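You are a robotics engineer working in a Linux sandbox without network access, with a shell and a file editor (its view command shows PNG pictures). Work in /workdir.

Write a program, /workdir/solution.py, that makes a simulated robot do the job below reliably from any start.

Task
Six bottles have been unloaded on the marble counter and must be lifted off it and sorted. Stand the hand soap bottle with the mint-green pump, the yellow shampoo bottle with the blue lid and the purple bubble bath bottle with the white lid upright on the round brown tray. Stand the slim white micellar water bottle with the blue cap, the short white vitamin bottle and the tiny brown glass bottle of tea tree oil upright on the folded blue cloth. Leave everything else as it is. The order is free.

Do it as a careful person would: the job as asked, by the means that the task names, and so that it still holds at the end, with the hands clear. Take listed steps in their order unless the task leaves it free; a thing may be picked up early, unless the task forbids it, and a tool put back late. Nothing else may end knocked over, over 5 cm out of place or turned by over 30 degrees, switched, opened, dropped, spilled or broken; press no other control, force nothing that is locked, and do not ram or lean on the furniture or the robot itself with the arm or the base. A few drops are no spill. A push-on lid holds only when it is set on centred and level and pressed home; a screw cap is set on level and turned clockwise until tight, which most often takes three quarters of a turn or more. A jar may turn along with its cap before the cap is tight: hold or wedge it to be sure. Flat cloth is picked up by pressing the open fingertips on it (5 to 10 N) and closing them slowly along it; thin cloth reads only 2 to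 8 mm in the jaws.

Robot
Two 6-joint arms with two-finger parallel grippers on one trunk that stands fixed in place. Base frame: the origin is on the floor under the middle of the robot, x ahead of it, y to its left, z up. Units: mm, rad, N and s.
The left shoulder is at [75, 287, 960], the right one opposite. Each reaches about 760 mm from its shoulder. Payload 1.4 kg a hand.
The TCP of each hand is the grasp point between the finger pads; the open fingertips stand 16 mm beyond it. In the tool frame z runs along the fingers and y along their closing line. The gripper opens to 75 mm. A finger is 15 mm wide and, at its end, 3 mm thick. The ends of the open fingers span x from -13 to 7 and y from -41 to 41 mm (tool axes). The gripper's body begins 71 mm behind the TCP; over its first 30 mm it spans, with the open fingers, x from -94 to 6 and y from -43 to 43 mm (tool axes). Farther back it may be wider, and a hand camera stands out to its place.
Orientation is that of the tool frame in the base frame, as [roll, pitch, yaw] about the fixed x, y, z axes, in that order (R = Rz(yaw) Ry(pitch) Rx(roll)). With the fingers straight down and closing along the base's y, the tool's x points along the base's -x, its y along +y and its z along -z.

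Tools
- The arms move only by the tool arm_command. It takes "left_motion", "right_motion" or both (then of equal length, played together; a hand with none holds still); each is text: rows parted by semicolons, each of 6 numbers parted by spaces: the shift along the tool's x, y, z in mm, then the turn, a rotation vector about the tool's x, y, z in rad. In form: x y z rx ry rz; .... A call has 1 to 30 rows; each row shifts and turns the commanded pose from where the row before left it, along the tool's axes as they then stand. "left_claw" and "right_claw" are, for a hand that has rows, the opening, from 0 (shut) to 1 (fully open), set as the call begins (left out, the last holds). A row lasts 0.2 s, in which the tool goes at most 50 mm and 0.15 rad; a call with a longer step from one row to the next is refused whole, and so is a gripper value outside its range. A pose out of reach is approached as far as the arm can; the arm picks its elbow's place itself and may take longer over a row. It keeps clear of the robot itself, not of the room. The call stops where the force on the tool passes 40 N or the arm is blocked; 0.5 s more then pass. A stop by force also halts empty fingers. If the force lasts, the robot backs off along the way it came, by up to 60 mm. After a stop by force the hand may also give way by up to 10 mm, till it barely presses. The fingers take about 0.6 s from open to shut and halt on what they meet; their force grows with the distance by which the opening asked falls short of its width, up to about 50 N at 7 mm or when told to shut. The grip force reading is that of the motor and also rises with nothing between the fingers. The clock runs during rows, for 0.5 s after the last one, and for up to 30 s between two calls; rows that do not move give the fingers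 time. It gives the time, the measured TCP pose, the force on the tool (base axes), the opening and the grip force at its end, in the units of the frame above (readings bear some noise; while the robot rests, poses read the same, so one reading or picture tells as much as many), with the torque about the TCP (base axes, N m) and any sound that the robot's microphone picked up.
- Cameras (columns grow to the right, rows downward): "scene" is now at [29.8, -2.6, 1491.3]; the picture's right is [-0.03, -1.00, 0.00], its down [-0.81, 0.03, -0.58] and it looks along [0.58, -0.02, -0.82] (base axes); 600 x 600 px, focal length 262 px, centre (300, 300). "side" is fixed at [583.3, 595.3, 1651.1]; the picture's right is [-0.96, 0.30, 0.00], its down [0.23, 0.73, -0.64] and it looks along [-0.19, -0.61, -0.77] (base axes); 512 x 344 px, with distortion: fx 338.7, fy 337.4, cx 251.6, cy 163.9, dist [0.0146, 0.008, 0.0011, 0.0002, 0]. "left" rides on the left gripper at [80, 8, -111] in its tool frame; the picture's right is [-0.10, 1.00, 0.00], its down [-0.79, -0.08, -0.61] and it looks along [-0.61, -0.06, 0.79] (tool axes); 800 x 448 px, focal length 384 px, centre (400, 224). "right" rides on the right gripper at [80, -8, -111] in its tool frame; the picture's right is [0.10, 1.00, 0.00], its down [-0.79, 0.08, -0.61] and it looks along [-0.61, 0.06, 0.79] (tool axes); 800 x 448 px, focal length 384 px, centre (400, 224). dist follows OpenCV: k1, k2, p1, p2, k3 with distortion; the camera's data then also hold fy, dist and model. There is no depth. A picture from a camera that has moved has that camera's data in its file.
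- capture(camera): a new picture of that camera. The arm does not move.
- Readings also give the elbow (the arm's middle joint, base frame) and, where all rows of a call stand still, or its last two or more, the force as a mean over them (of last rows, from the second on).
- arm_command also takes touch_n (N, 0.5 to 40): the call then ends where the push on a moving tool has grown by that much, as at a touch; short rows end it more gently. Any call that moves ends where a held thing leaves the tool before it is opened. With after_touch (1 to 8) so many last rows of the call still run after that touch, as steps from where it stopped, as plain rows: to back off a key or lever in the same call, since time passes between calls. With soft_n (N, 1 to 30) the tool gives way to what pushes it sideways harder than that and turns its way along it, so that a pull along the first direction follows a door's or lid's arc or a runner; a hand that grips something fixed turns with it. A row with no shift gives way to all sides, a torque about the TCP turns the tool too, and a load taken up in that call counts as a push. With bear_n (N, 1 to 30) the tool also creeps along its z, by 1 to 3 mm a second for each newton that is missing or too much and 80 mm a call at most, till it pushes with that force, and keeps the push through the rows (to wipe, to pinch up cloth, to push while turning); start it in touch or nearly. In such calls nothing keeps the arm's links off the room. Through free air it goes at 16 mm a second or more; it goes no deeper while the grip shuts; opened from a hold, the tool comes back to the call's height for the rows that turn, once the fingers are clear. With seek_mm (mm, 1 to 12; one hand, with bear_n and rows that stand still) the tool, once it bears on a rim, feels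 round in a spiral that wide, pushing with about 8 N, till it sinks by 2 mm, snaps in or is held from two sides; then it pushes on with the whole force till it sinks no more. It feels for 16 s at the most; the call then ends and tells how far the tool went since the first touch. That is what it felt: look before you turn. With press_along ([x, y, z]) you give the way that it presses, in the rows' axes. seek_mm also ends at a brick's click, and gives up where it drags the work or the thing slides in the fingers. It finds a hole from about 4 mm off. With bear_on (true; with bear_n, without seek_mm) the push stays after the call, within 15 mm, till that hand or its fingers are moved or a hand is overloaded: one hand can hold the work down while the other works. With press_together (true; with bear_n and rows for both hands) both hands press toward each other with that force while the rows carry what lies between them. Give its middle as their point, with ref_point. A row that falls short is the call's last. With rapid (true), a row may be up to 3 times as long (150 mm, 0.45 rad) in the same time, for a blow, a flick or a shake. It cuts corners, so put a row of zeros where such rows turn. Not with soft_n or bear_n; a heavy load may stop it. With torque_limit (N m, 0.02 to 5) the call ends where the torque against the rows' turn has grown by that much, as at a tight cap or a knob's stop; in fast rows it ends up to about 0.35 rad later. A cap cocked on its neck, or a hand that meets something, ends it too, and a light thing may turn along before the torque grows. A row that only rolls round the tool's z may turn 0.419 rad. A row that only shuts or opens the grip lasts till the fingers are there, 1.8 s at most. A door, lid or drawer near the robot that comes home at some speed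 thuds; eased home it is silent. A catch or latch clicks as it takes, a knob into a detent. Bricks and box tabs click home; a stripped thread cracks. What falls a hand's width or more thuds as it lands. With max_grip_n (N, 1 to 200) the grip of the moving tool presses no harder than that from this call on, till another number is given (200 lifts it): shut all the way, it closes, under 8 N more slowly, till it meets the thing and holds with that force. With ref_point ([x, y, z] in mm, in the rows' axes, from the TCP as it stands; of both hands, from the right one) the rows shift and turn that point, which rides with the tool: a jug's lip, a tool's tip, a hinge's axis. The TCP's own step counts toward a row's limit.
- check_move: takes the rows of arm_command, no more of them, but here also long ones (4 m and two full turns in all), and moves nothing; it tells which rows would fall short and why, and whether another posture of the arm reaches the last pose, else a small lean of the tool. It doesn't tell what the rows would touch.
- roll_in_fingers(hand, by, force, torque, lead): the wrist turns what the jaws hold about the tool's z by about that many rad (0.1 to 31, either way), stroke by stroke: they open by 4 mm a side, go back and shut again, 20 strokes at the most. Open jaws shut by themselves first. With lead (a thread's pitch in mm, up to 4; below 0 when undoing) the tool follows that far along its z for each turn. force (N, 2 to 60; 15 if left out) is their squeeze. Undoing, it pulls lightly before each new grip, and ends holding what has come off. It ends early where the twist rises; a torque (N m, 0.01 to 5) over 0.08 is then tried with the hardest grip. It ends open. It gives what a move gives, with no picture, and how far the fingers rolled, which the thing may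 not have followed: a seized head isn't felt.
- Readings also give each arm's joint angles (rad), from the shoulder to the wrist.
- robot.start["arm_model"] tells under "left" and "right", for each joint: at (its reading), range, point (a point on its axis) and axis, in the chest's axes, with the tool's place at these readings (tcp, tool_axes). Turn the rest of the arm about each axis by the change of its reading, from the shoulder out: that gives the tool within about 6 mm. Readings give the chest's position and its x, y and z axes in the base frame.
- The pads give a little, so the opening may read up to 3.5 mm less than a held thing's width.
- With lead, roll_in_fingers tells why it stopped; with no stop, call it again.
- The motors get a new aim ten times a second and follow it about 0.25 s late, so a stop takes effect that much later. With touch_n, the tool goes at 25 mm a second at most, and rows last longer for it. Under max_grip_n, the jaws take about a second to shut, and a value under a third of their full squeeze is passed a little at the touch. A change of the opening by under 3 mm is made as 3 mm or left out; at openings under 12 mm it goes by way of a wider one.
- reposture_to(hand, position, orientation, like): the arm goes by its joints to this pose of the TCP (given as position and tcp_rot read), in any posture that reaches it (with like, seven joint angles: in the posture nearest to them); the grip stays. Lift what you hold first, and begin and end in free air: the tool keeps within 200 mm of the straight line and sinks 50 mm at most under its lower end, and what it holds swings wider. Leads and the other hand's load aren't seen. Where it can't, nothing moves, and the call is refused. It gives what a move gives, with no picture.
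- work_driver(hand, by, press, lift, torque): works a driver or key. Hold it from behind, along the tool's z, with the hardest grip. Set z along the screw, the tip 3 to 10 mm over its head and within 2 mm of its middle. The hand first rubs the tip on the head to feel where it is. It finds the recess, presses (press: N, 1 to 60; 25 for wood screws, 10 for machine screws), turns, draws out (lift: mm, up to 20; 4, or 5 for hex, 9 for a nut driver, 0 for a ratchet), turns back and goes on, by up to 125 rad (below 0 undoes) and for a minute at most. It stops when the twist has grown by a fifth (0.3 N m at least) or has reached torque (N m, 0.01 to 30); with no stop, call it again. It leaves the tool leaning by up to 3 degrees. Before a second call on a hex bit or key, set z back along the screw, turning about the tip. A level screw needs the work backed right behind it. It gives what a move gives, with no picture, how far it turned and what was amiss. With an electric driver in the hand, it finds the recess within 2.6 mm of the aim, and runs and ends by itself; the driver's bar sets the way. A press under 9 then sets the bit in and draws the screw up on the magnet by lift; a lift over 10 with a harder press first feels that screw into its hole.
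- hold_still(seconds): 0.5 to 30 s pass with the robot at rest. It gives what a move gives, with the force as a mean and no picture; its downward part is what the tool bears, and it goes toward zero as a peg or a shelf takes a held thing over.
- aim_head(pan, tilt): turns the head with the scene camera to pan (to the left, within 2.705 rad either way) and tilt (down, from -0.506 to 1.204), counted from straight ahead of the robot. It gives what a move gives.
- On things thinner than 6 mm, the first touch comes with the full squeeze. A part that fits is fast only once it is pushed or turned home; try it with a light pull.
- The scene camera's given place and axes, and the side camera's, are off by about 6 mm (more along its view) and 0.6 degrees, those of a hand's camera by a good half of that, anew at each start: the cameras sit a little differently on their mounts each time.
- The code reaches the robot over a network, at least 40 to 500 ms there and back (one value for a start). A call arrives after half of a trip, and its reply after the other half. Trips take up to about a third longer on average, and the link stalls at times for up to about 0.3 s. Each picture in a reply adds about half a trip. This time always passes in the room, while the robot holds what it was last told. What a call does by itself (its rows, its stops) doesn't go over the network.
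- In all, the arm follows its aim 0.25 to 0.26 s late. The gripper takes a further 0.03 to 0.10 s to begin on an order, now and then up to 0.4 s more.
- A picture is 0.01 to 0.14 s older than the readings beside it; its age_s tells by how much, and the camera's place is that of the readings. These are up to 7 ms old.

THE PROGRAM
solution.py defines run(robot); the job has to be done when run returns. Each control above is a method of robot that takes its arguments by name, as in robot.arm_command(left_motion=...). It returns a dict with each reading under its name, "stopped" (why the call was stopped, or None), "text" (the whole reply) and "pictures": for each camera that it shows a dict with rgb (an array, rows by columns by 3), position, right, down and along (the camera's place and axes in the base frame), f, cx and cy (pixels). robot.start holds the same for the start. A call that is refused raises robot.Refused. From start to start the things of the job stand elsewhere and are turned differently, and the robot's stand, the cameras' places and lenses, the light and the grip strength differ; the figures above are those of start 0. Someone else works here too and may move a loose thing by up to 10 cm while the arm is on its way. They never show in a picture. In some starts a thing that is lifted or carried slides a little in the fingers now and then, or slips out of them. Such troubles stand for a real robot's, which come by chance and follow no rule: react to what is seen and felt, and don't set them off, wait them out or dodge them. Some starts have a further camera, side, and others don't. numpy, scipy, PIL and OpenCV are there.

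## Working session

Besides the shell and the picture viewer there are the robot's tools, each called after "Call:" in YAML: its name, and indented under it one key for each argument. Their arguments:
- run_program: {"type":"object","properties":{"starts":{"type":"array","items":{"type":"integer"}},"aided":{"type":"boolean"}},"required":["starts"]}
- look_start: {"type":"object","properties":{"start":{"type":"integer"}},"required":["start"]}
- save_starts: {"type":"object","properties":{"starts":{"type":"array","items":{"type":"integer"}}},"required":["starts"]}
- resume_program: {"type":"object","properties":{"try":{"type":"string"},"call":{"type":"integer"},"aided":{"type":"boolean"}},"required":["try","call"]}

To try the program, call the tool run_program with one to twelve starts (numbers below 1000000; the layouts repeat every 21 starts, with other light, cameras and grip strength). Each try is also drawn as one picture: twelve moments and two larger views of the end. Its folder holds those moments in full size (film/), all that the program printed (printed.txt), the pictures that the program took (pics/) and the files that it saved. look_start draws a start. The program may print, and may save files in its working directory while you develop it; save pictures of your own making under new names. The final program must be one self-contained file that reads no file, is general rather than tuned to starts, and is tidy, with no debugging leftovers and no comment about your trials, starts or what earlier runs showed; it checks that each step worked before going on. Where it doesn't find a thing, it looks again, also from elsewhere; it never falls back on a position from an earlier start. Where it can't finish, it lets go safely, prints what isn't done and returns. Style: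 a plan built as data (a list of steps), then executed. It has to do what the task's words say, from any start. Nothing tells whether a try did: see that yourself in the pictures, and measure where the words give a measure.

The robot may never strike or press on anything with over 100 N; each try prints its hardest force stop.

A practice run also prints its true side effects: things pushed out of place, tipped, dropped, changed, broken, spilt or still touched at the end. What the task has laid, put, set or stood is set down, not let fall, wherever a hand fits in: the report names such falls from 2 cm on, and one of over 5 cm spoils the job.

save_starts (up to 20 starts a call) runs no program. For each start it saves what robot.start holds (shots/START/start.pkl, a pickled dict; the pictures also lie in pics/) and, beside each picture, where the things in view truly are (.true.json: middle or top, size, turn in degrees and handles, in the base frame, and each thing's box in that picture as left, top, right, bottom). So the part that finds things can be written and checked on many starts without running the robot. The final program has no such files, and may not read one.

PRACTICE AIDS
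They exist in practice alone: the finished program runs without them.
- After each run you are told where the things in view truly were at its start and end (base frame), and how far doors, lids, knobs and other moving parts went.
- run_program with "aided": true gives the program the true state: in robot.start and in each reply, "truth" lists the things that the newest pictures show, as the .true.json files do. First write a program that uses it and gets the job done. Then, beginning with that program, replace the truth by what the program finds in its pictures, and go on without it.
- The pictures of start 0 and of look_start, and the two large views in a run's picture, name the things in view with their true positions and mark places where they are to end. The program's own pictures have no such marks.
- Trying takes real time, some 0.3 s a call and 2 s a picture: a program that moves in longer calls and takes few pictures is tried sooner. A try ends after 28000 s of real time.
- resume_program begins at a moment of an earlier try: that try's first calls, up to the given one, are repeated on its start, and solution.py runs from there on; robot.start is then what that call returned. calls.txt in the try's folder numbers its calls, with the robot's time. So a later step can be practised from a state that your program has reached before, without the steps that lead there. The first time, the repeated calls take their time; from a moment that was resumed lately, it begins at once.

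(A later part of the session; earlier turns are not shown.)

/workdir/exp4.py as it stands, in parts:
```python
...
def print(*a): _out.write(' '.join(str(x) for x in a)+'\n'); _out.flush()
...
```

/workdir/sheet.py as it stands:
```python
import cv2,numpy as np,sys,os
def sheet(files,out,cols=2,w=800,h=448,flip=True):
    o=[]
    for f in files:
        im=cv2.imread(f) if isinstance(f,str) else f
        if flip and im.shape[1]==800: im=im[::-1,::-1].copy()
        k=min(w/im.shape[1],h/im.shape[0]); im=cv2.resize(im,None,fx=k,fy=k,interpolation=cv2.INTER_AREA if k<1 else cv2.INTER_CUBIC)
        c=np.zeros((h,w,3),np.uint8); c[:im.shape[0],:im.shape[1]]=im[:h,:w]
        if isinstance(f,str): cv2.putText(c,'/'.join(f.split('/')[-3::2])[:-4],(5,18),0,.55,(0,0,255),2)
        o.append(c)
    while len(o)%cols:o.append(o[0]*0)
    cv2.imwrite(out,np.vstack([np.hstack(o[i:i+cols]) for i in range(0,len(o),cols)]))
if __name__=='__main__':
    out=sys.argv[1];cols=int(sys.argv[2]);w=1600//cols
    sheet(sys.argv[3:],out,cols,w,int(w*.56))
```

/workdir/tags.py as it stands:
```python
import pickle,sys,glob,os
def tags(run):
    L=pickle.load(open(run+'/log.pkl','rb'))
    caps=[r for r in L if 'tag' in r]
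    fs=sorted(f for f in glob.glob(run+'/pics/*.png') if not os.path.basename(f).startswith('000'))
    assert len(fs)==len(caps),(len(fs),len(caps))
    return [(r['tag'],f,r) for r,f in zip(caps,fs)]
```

```bash
cd /workdir; for s in 2 3 5 6 7 8 9 10 11 12; do echo "## $s"; grep -E "MOVED|TEXT|TROUBLE|route" runs/006_start$s/out.txt | cut -c1-220; done; echo; cut -c1-240 runs/006_start3/out.txt | head -60
```

```text
## 2
## 3
   MOVED 55 bubble bath bottle [456.0, -77.0, 888.0] [473.0, -69.0, 889.0] 12 at near bubble [290.6, 475.4, 1058.8] [457.6, -76.6, 971.3]
TROUBLE moved late
   MOVED 64 bubble bath bottle [470.0, -71.0, 889.0] [459.0, -76.0, 888.0] 2 at trouble bubble [290.8, 475.8, 1059.3] [387.6, -114.2, 1030.7]
   MOVED 65 bubble bath bottle [459.0, -76.0, 888.0] [451.0, -79.0, 888.0] 3 at after bubble [290.8, 475.8, 1059.3] [387.6, -114.2, 1030.7]
   MOVED 66 bubble bath bottle [451.0, -79.0, 888.0] [459.0, -75.0, 888.0] 2 at after bubble [290.8, 475.8, 1059.3] [387.6, -114.2, 1030.7]
   MOVED 74 bubble bath bottle [456.0, -77.0, 888.0] [469.0, -71.0, 889.0] 9 at near bubble [290.7, 476.1, 1059.7] [455.0, -77.1, 970.8]
TROUBLE moved late
   MOVED 83 bubble bath bottle [470.0, -71.0, 889.0] [460.0, -75.0, 888.0] 3 at trouble bubble [290.7, 476.2, 1059.9] [389.1, -115.0, 1031.6]
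   MOVED 85 bubble bath bottle [461.0, -74.0, 888.0] [451.0, -79.0, 888.0] 3 at after bubble [290.7, 476.2, 1059.9] [389.1, -115.0, 1031.6]
   MOVED 94 bubble bath bottle [456.0, -77.0, 888.0] [465.0, -73.0, 889.0] 7 at near bubble [290.6, 476.4, 1060.1] [456.0, -76.8, 972.9]
   MOVED 97 bubble bath bottle [462.0, -74.0, 889.0] [455.0, -77.0, 888.0] 1 at near bubble [290.6, 476.4, 1060.2] [457.3, -76.7, 970.0]
   MOVED 152 junior shampoo bottle [723.0, -145.0, 901.0] [604.0, -156.0, 841.0] 81 at open shampoo [290.4, 476.6, 1060.7] [655.5, -149.8, 1011.0]
   MOVED 153 junior shampoo bottle [604.0, -156.0, 841.0] [607.0, -147.0, 840.0] 82 at back shampoo [290.4, 476.6, 1060.7] [655.5, -149.8, 1011.0]
   route gap -inf
   route gap -inf
   MOVED 243 round tray [680.0, -90.0, 812.0] [741.0, -93.0, 812.0] None at lift soap [290.2, 474.6, 1058.4] [575.5, -97.4, 923.1]
   MOVED 243 junior shampoo bottle [610.0, -147.0, 838.0] [705.0, -146.0, 835.0] 84 at lift soap [290.2, 474.6, 1058.4] [575.5, -97.4, 923.1]
   MOVED 243 bubble bath bottle [689.0, -42.0, 892.0] [744.0, -44.0, 892.0] 0 at lift soap [290.2, 474.6, 1058.4] [575.5, -97.4, 923.1]
   MOVED 244 round tray [741.0, -93.0, 812.0] [774.0, -93.0, 812.0] None at lift soap [290.3, 474.6, 1058.6] [611.0, -104.6, 922.8]
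   MOVED 244 junior shampoo bottle [705.0, -146.0, 835.0] [742.0, -148.0, 835.0] 84 at lift soap [290.3, 474.6, 1058.6] [611.0, -104.6, 922.8]
   MOVED 244 bubble bath bottle [744.0, -44.0, 892.0] [774.0, -44.0, 892.0] 0 at lift soap [290.3, 474.6, 1058.6] [611.0, -104.6, 922.8]
   MOVED 250 junior shampoo bottle [754.0, -149.0, 835.0] [761.0, -152.0, 835.0] 84 at over soap [290.3, 474.7, 1058.7] [627.9, -107.1, 923.2]
   MOVED 253 toothbrush [890.0, -120.0, 808.0] [922.0, -116.0, 808.0] 0 at over soap [290.4, 474.7, 1058.8] [635.5, -105.3, 912.1]
   MOVED 261 hand soap bottle [644.0, -108.0, 891.0] [591.0, -146.0, 867.0] 0 at open soap [290.4, 474.9, 1059.1] [584.3, -149.6, 920.4]
   route gap 0.4102225000356299
## 5
## 6
## 7
## 8
## 9
   route gap -inf
   route gap -inf
TROUBLE lost
   MOVED 202 micellar water bottle [616.0, 419.0, 871.0] [618.0, 422.0, 866.0] 0 at trouble micellar [627.0, 419.9, 915.9] [312.1, -324.9, 1074.5]
## 10
   TEXT 58 ['stopped in row 7 (right hand): the held thing left the tool; the commanded pose is now the measured one']
TROUBLE the right arm was stopped: stopped in row 7 (right hand): the held thing left the tool; the commanded pose is now the measured one
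   route gap -inf
   route gap -inf
## 11
## 12

== vitamin gap 22.0 grasp [475. 217. 848.   0.  52.] place [719.2 211.7 868.    0.   52. ] 1 0.4
    22 at tilt 0 foot 800.0 rel [-1.   0.6 -0.8] miss [-1.   0.6 -0.8  0.1  0.1  0.3] open 74.9
    24 shut tilt 1 foot 800.0 rel [-1.5 -3.8 -0.9] miss [-1.5  0.2 -0.9  0.   0.1  0.1] open 50.0
    loaded [-1.5  1.  -1.2  0.   0.1  0.2]
    27 lift tilt 1 foot 833.0 rel [-2.  -2.2 -1.6] miss [ 3.   0.8  8.4 -0.1 -0.9  0.3] open 50.0
    32 over tilt 1 foot 842.0 rel [-4.2 -5.8 -2.6] miss [ 0.  -0.1 -1.6  0.1  0.1 -0.1] open 50.0
     14.7/-4.3/-0.2 3.3/-0.2/0.1 2.0/-1.9/0.1 0.3/-3.2/-0.1 -0.4/-5.5/-0.4 -0.7/-8.2/-0.9 -0.4/-11.5/-1.7
    43 open tilt 0 foot 820.0 rel [-0.5 -5.6 -2.2] miss [-0.7  0.4 -1.   0.2  0.3  0. ] open 73.8
== bubble gap 22.0 grasp [456. -77. 969.   0.  70.] place [692.1 -29.2 973.    0.   70. ] 1 0.4
   MOVED 55 bubble bath bottle [456.0, -77.0, 888.0] [473.0, -69.0, 889.0] 12 at near bubble [290.6, 475.4, 1058.8] [457.6, -76.6, 971.3]
    60 at tilt 10 foot 799.0 rel [ 13.9   5.2 -80.6] miss [-0.1 -0.8 -0.6 -0.3 -0.2 -0.2] open 74.9
TROUBLE moved late
    62 trouble tilt 10 foot 799.0 rel [ 13.9   5.2 -80.6] miss [-0.1 -0.8 -0.6 -0.3 -0.2 -0.2] open 74.9
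time: 67.0
left_position: [290.8, 475.7, 1059.2]
left_tcp_rot: [3.138, 0.436, -2.492]
left_contact_force: [-0.8, -1.9, -2.9]
left_ft_torque: [0.04, -0.07, 0.07]
left_opening: 73.8
left_grasp_force: 0.1
left_joint angles: [-0.649, -0.126, 0.0, 1.641, 1.189, 1.574, 0.0]
left_elbow: [49.0, 292.1, 1222.0]
right_position: [456.1, -76.2, 969.6]
right_tcp_rot: [3.124, 1.222, -2.641]
right_contact_force: [-0.8, 0.1, 0.9]
right_ft_torque: [0.04, -0.03, -0.03]
right_opening: 74.9
right_grasp_force: 0.0
right_joint angles: [0.511, 0.031, 0.0, 2.323, -0.436, 1.562, 0.003]
right_elbow: [85.1, -286.0, 1224.1]
right joints allow a turn about the tool's z of: [2.094, -2.094]
chest position: [-0.2, -0.1, 959.9]
chest axes: [[1.0, 0.0, 0.0], [0.0, 1.0, 0.0], [0.0, 0.0, 1.0]]
head pan, tilt: [0.075, 0.979]
   MOVED 64 bubble bath bottle [470.0, -71.0, 889.0] [459.0, -76.0, 888.0] 2 at trouble bubble [290.8, 475.8, 1059.3] [387.6, -114.2, 1030.7]
   MOVED 65 bubble bath bottle [459.0, -76.0, 888.0] [451.0, -79.0, 888.0] 3 at after bubble [290.8, 475.8, 1059.3] [387.6, -114.2, 1030.7]
   MOVED 66 bubble bath bottle [451.0, -79.0, 888.0] [459.0, -75.0, 888.0] 2 at after bubble [290.8, 475.8, 1059.3] [387.6, -114.2, 1030.7]
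    66 after tilt 2 foot 800.0 rel [  71.4   39.2 -142.7] miss [-1.3 -2.1 -1.7 -0.3  0.4 -0.3] open 74.9
== bubble gap 22.0 grasp [459. -75. 969.   0.  70.] place [692.1 -29.2 973.    0.   70. ] 1 0.3
   MOVED 74 bubble bath bottle [456.0, -77.0, 888.0] [469.0, -71.0, 889.0] 9 at near bubble [290.7, 476.1, 1059.7] [455.0, -77.1, 970.8]
    79 at tilt 10 foot 799.0 rel [ 13.3   5.2 -81.8] miss [-0.7 -0.8 -1.8 -0.1  0.2 -0.1] open 74.9
TROUBLE moved late
    81 trouble tilt 10 foot 799.0 rel [ 13.3   5.2 -81.8] miss [-0.7 -0.8 -1.8 -0.1  0.2 -0.1] open 74.9
time: 84.7
left_position: [290.7, 476.2, 1059.8]
left_tcp_rot: [3.138, 0.438, -2.493]
left_contact_force: [0.0, -1.9, -1.5]
left_ft_torque: [0.06, 0.02, 0.07]
left_opening: 73.8
left_grasp_force: 0.0
left_joint angles: [-0.651, -0.126, 0.0, 1.639, 1.19, 1.574, -0.002]
left_elbow: [49.2, 292.0, 1222.2]
right_position: [456.7, -76.2, 970.8]
right_tcp_rot: [-3.142, 1.225, -2.628]
right_contact_force: [-1.8, -1.9, 1.1]
right_ft_torque: [-0.01, -0.01, 0.02]
right_opening: 74.9
right_grasp_force: 0.0
right_joint angles: [0.513, 0.031, 0.0, 2.321, -0.435, 1.571, 0.0]
right_elbow: [84.9, -286.0, 1223.9]
```

View /workdir/runs/006_start3/film.png

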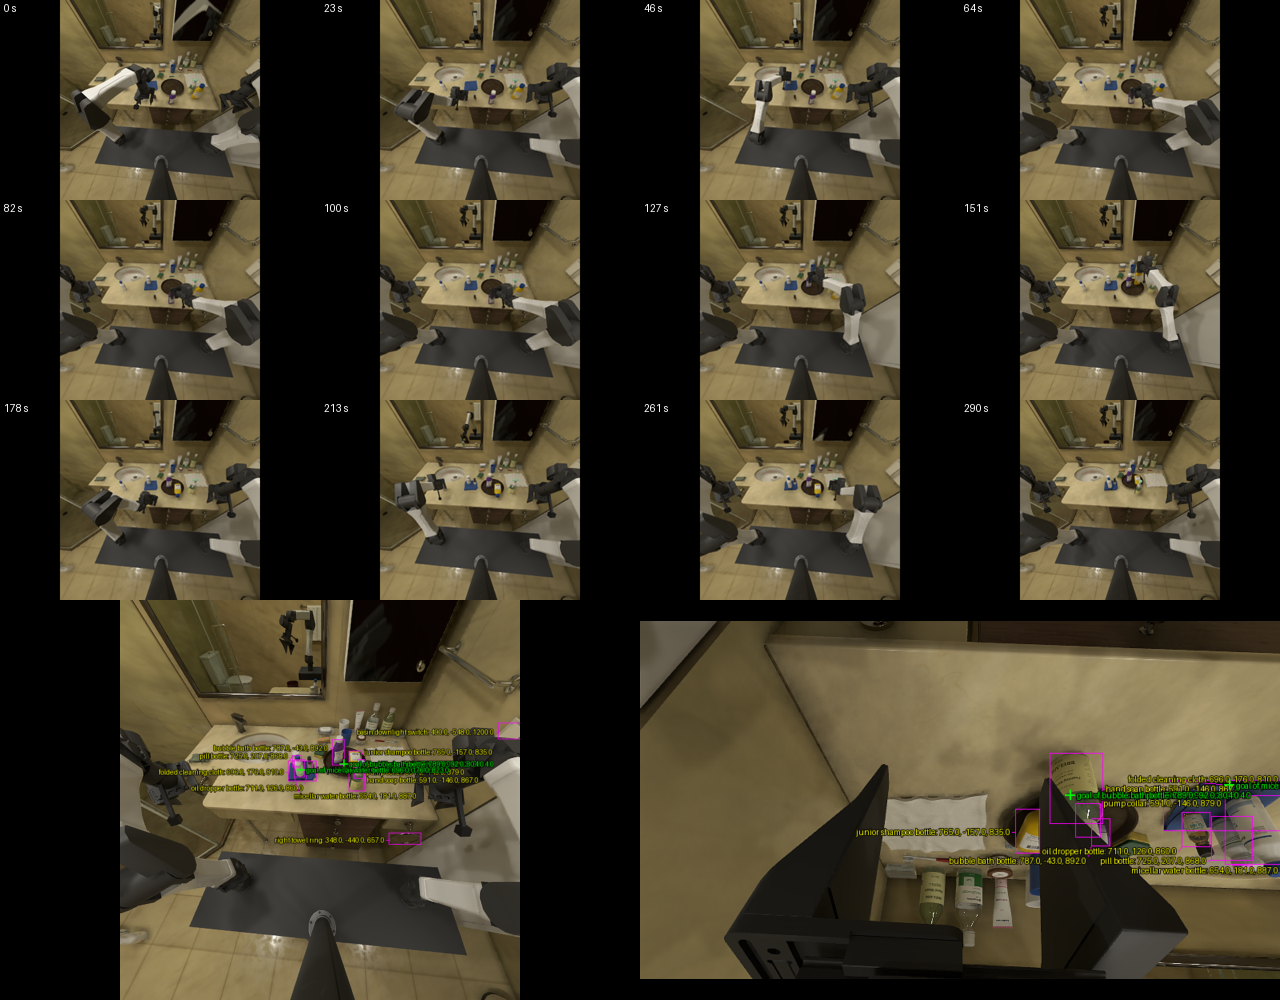

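```bash
cd /workdir && grep -A14 "== shampoo" runs/006_start3/out.txt | cut -c1-300; python3 -c "
from tags import *
from sheet import sheet
T=tags('runs/006_start3')
want=['pre bubble','near bubble','at bubble']
sel=[f for t,f,r in T if t in want][:3]+[f for t,f,r in T if t.endswith('shampoo') and t.split()[0] in('pre','at','shut','lift','over','open') and r['cam']!='scene']
sheet(sel,'v/a.png',3,533,300)
"; echo; grep -B7 -A3 TROUBLE runs/006_start9/out.txt | cut -c1-200;  grep -B6 -A1 TROUBLE runs/006_start10/out.txt | cut -c1-200; grep -E "trouble|after" runs/006_start10/out.txt
```

```text
== shampoo gap 16.5 grasp [ 535. -334.  987.    0.   72.] place [ 726.6 -130.9  991.     0.    72. ] 3 0.3
    131 at tilt 0 foot 800.0 rel [  0.2  -0.7 -90. ] miss [ 0.2 -0.7  0.  -0.   0.1  0.1] open 74.9
    133 shut tilt 1 foot 800.0 rel [  -4.7    0.5 -100.7] miss [ -5.7   0.5 -11.7   0.    2.6   0.2] open 37.8
    loaded [ -6.5   0.6 -12.9  -0.    2.8   0.1]
    136 lift tilt 2 foot 824.0 rel [  -8.9    0.6 -102.7] miss [-2.9 -0.4  6.3 -0.2  0.5  0.1] open 37.8
    141 over tilt 2 foot 834.0 rel [  -8.   -12.6 -105.6] miss [-1.4  0.5 -7.6 -0.4  0.8  0. ] open 37.8
     10.6/1.8/0.6 6.2/0.9/0.2 1.2/2.8/0.5 -0.4/1.4/-0.0 -0.8/-1.2/-0.6 -0.5/-4.5/-1.0
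    151 open tilt 0 foot 804.0 rel [  -7.8  -14.2 -103.3] miss [-0.1  0.6  1.8 -0.3  0.3  0.1] open 60.8
   MOVED 152 junior shampoo bottle [723.0, -145.0, 901.0] [604.0, -156.0, 841.0] 81 at open shampoo [290.4, 476.6, 1060.7] [655.5, -149.8, 1011.0]
   MOVED 153 junior shampoo bottle [604.0, -156.0, 841.0] [607.0, -147.0, 840.0] 82 at back shampoo [290.4, 476.6, 1060.7] [655.5, -149.8, 1011.0]
== oil gap 9.1 grasp [480. 100. 834.   0.  54.] place [710.  133.5 854.   20.   54. ] 1 0.2
    168 at tilt 0 foot 800.0 rel [-0.4  0.6  4.8] miss [-0.4  0.6 -1.2  0.   0.2  0.1] open 73.8
    170 shut tilt 2 foot 800.0 rel [-2.7 -6.6  5.4] miss [ 0.3  0.4 -0.6  0.   0.   0. ] open 30.6
    loaded [-0.1  0.5 -0.6 -0.1 -0.   0.1]
    173 lift tilt 2 foot 835.0 rel [-3.3 -6.   5.3] miss [ 1.7 -1.   7.3 -0.3 -0.7  0.1] open 30.6

     18.4/-6.7/-0.6 8.1/-5.6/-0.4 4.9/-6.5/-0.3 1.4/-6.0/-0.3 -0.3/-7.2/-0.8 -0.5/-10.0/-1.0 -0.7/-12.9/-1.3
    179 open tilt 0 foot 820.0 rel [-0.8 -3.9  5.8] miss [ 0.5  0.6 -0.6  0.1  0.1  0. ] open 54.0
== micellar gap 22.0 grasp [623. 419. 866.   0.  48.] place [619.7 142.5 886.    0.   48. ] 1 0.0
    194 at tilt 0 foot 800.0 rel [0.3 0.2 0.9] miss [ 0.3  0.2  0.9  0.1 -0.4  0. ] open 75.0
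    196 shut tilt 1 foot 800.0 rel [-0.1  1.1  1.5] miss [-0.1  0.1  0.5  0.1 -0.3  0.1] open 44.1
    loaded [-0.7  0.1  0.   0.1 -0.2  0.1]
    199 lift tilt 3 foot 803.0 rel [-10.1  -0.4 -43.7] miss [-3.1 -0.4 -4.7 -0.2  1.   0. ] open 25.2
TROUBLE lost
    201 trouble tilt 3 foot 803.0 rel [-10.1  -0.4 -43.7] miss [-3.1 -0.4 -4.7 -0.2  1.   0. ] open 25.2
time: 294.0
left_position: [626.1, 419.4, 914.7]
    40 open tilt 0 foot 820.0 rel [-2.   0.5 -3.8] miss [-0.5  0.8 -1.8  0.2  0.3  0.1] open 74.5
== bubble gap 22.0 grasp [ 438. -145.  969.    0.   62.] place [ 701.1 -131.7  973.     0.    62. ] 1 0.3
    54 at tilt 0 foot 800.0 rel [  0.4   0.  -81.5] miss [ 0.4  0.  -0.5 -0.   0.1 -0.2] open 75.1
    56 shut tilt 1 foot 800.0 rel [ -1.6   2.  -82. ] miss [-0.6  0.  -1.  -0.   0.2 -0.1] open 37.7
    loaded [-2.1 -1.  -2.7 -0.2  0.5 -0.2]
   TEXT 58 ['stopped in row 7 (right hand): the held thing left the tool; the commanded pose is now the measured one']
TROUBLE the right arm was stopped: stopped in row 7 (right hand): the held thing left the tool; the commanded pose is now the measured one
    60 trouble tilt 0 foot 800.0 rel [  -9.9   -6.2 -140.2] miss [ 0.  0.  0. -0. -0. -0.] open 0.0
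    60 trouble tilt 0 foot 800.0 rel [  -9.9   -6.2 -140.2] miss [ 0.  0.  0. -0. -0. -0.] open 0.0
    64 after tilt 0 foot 800.0 rel [  62.9   25.  -196.3] miss [-1.1  0.6  3.9  0.1 -0.4 -0.1] open 74.8
```

View /workdir/v/a.png

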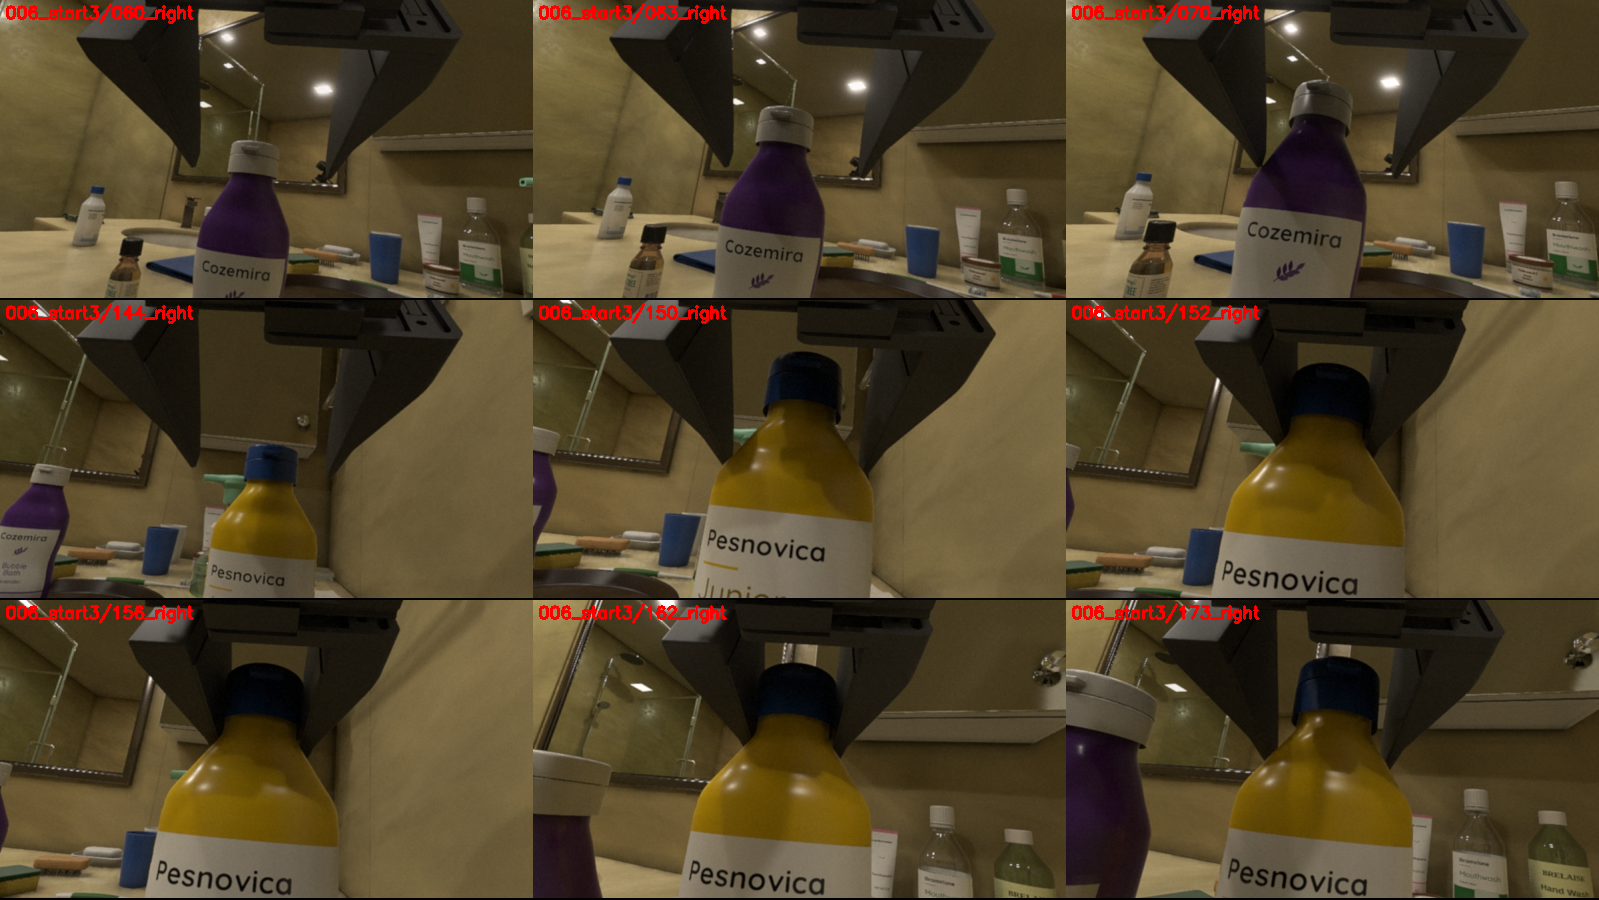

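```bash
cd /workdir
python3 -c "
from tags import *
import cv2,numpy as np
rows=[]
for run in ['runs/006_start7','runs/006_start11']:
    T=tags(run); row=[]
    for n in ['soap','shampoo','bubble','micellar','vitamin','oil']:
        f=[f for t,f,r in T if t==('near ' if n in('oil','vitamin') else 'pre ')+n][0]
        im=cv2.imread(f)[::-1,::-1][90:448,300:500]
        row.append(cv2.resize(im,None,fx=1.33,fy=1.33,interpolation=cv2.INTER_CUBIC))
    rows.append(np.hstack(row))
cv2.imwrite('v/a.png',np.vstack(rows))
"
```

```text
(no output)
```

View /workdir/v/a.png

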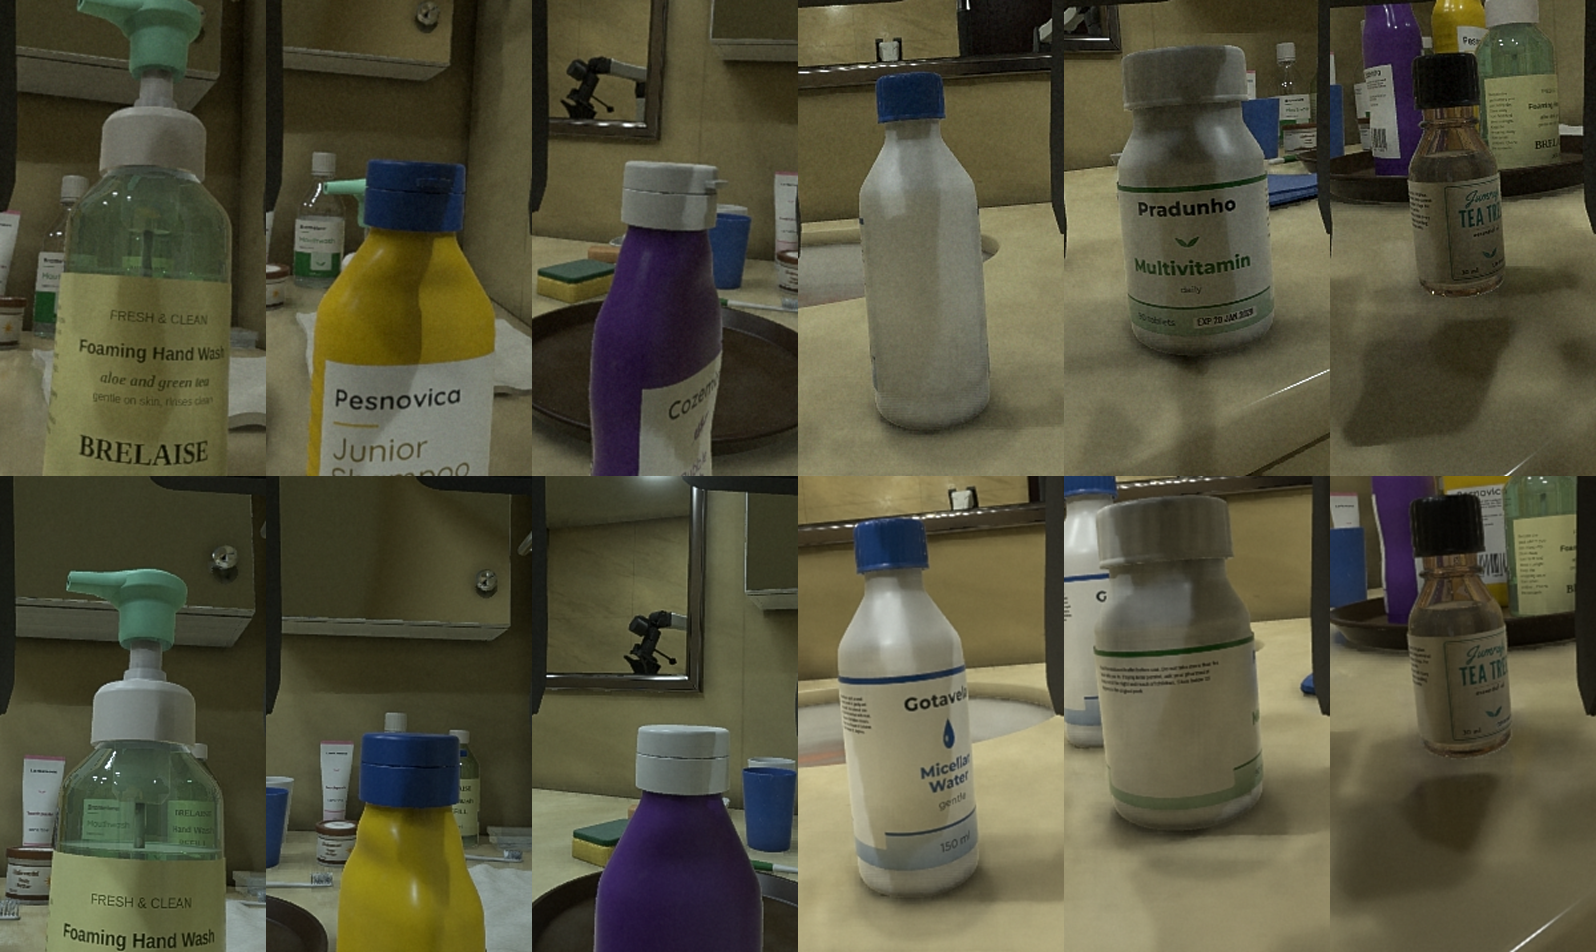

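```bash
cd /workdir && python3 -c "
from tags import *
import cv2,numpy as np,json,glob
import collections
c=collections.Counter()
for f in glob.glob('shots/*/pics/*.json'):
    if 'true' in f: continue
    j=json.load(open(f)); c[(f.split('_')[-1],tuple(sorted(j)))]+=1
for k,v in c.items(): print(k,v)
for run in ['runs/006_start7','runs/006_start11']:
    T=tags(run)
    for t,f,r in T[:24]:
        if r['cam']!='left':continue
        im=cv2.imread(f).astype(float)
        print(t,np.median(im[400:440,180:260].reshape(-1,3),0),np.median(im[400:440,560:640].reshape(-1,3),0),im.mean((0,1)).round(),np.percentile(im.mean(2),[50,90,99]).round())
"

```

```text
('left.json', ('age_s', 'along', 'cx', 'cy', 'down', 'f', 'position', 'right')) 21
('scene.json', ('age_s', 'along', 'cx', 'cy', 'down', 'f', 'position', 'right')) 21
('side.json', ('age_s', 'along', 'cx', 'cy', 'dist', 'down', 'f', 'fy', 'model', 'position', 'right')) 21
('right.json', ('age_s', 'along', 'cx', 'cy', 'down', 'f', 'position', 'right')) 21
survey [28. 33. 32.] [21. 25. 25.] [68. 87. 90.] [ 83. 135. 161.]
survey [45. 48. 46.] [18. 22. 22.] [66. 86. 88.] [ 74. 133. 151.]
survey [30. 36. 37.] [26. 31. 32.] [ 77.  99. 103.] [ 98. 157. 182.]
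survey [47. 50. 50.] [23. 28. 29.] [ 78. 101. 106.] [ 91. 156. 167.]
```

```bash
cd /workdir && python3 -c "
from tags import *
import cv2,numpy as np
T=tags('runs/006_start11')
a=[f for t,f,r in T if t=='survey']
b=[f for t,f,r in T if t in('over oil','over bubble')]
ims=[cv2.imread(f) for f in [a[0],a[2]]+b]
ims=[(255*(i/255.)**.6).astype(np.uint8) for i in ims]
for im in ims:
    for x in range(0,800,50): cv2.line(im,(x,440),(x,448),(0,0,255),1); cv2.putText(im,str(x),(x,436),0,.35,(0,0,255),1)
    for y in range(0,448,50): cv2.line(im,(0,y),(8,y),(0,0,255),1); cv2.putText(im,str(y),(8,y+4),0,.35,(0,0,255),1)
cv2.imwrite('v/a.png',np.vstack([np.hstack(ims[:2]),np.hstack(ims[2:])]))
print([ (r['cam'],r['read'][r['cam']+'_opening']) for t,f,r in T if t in('over oil','over bubble')])
"
```

```text
[('right', 38.2), ('left', 31.0)]
```

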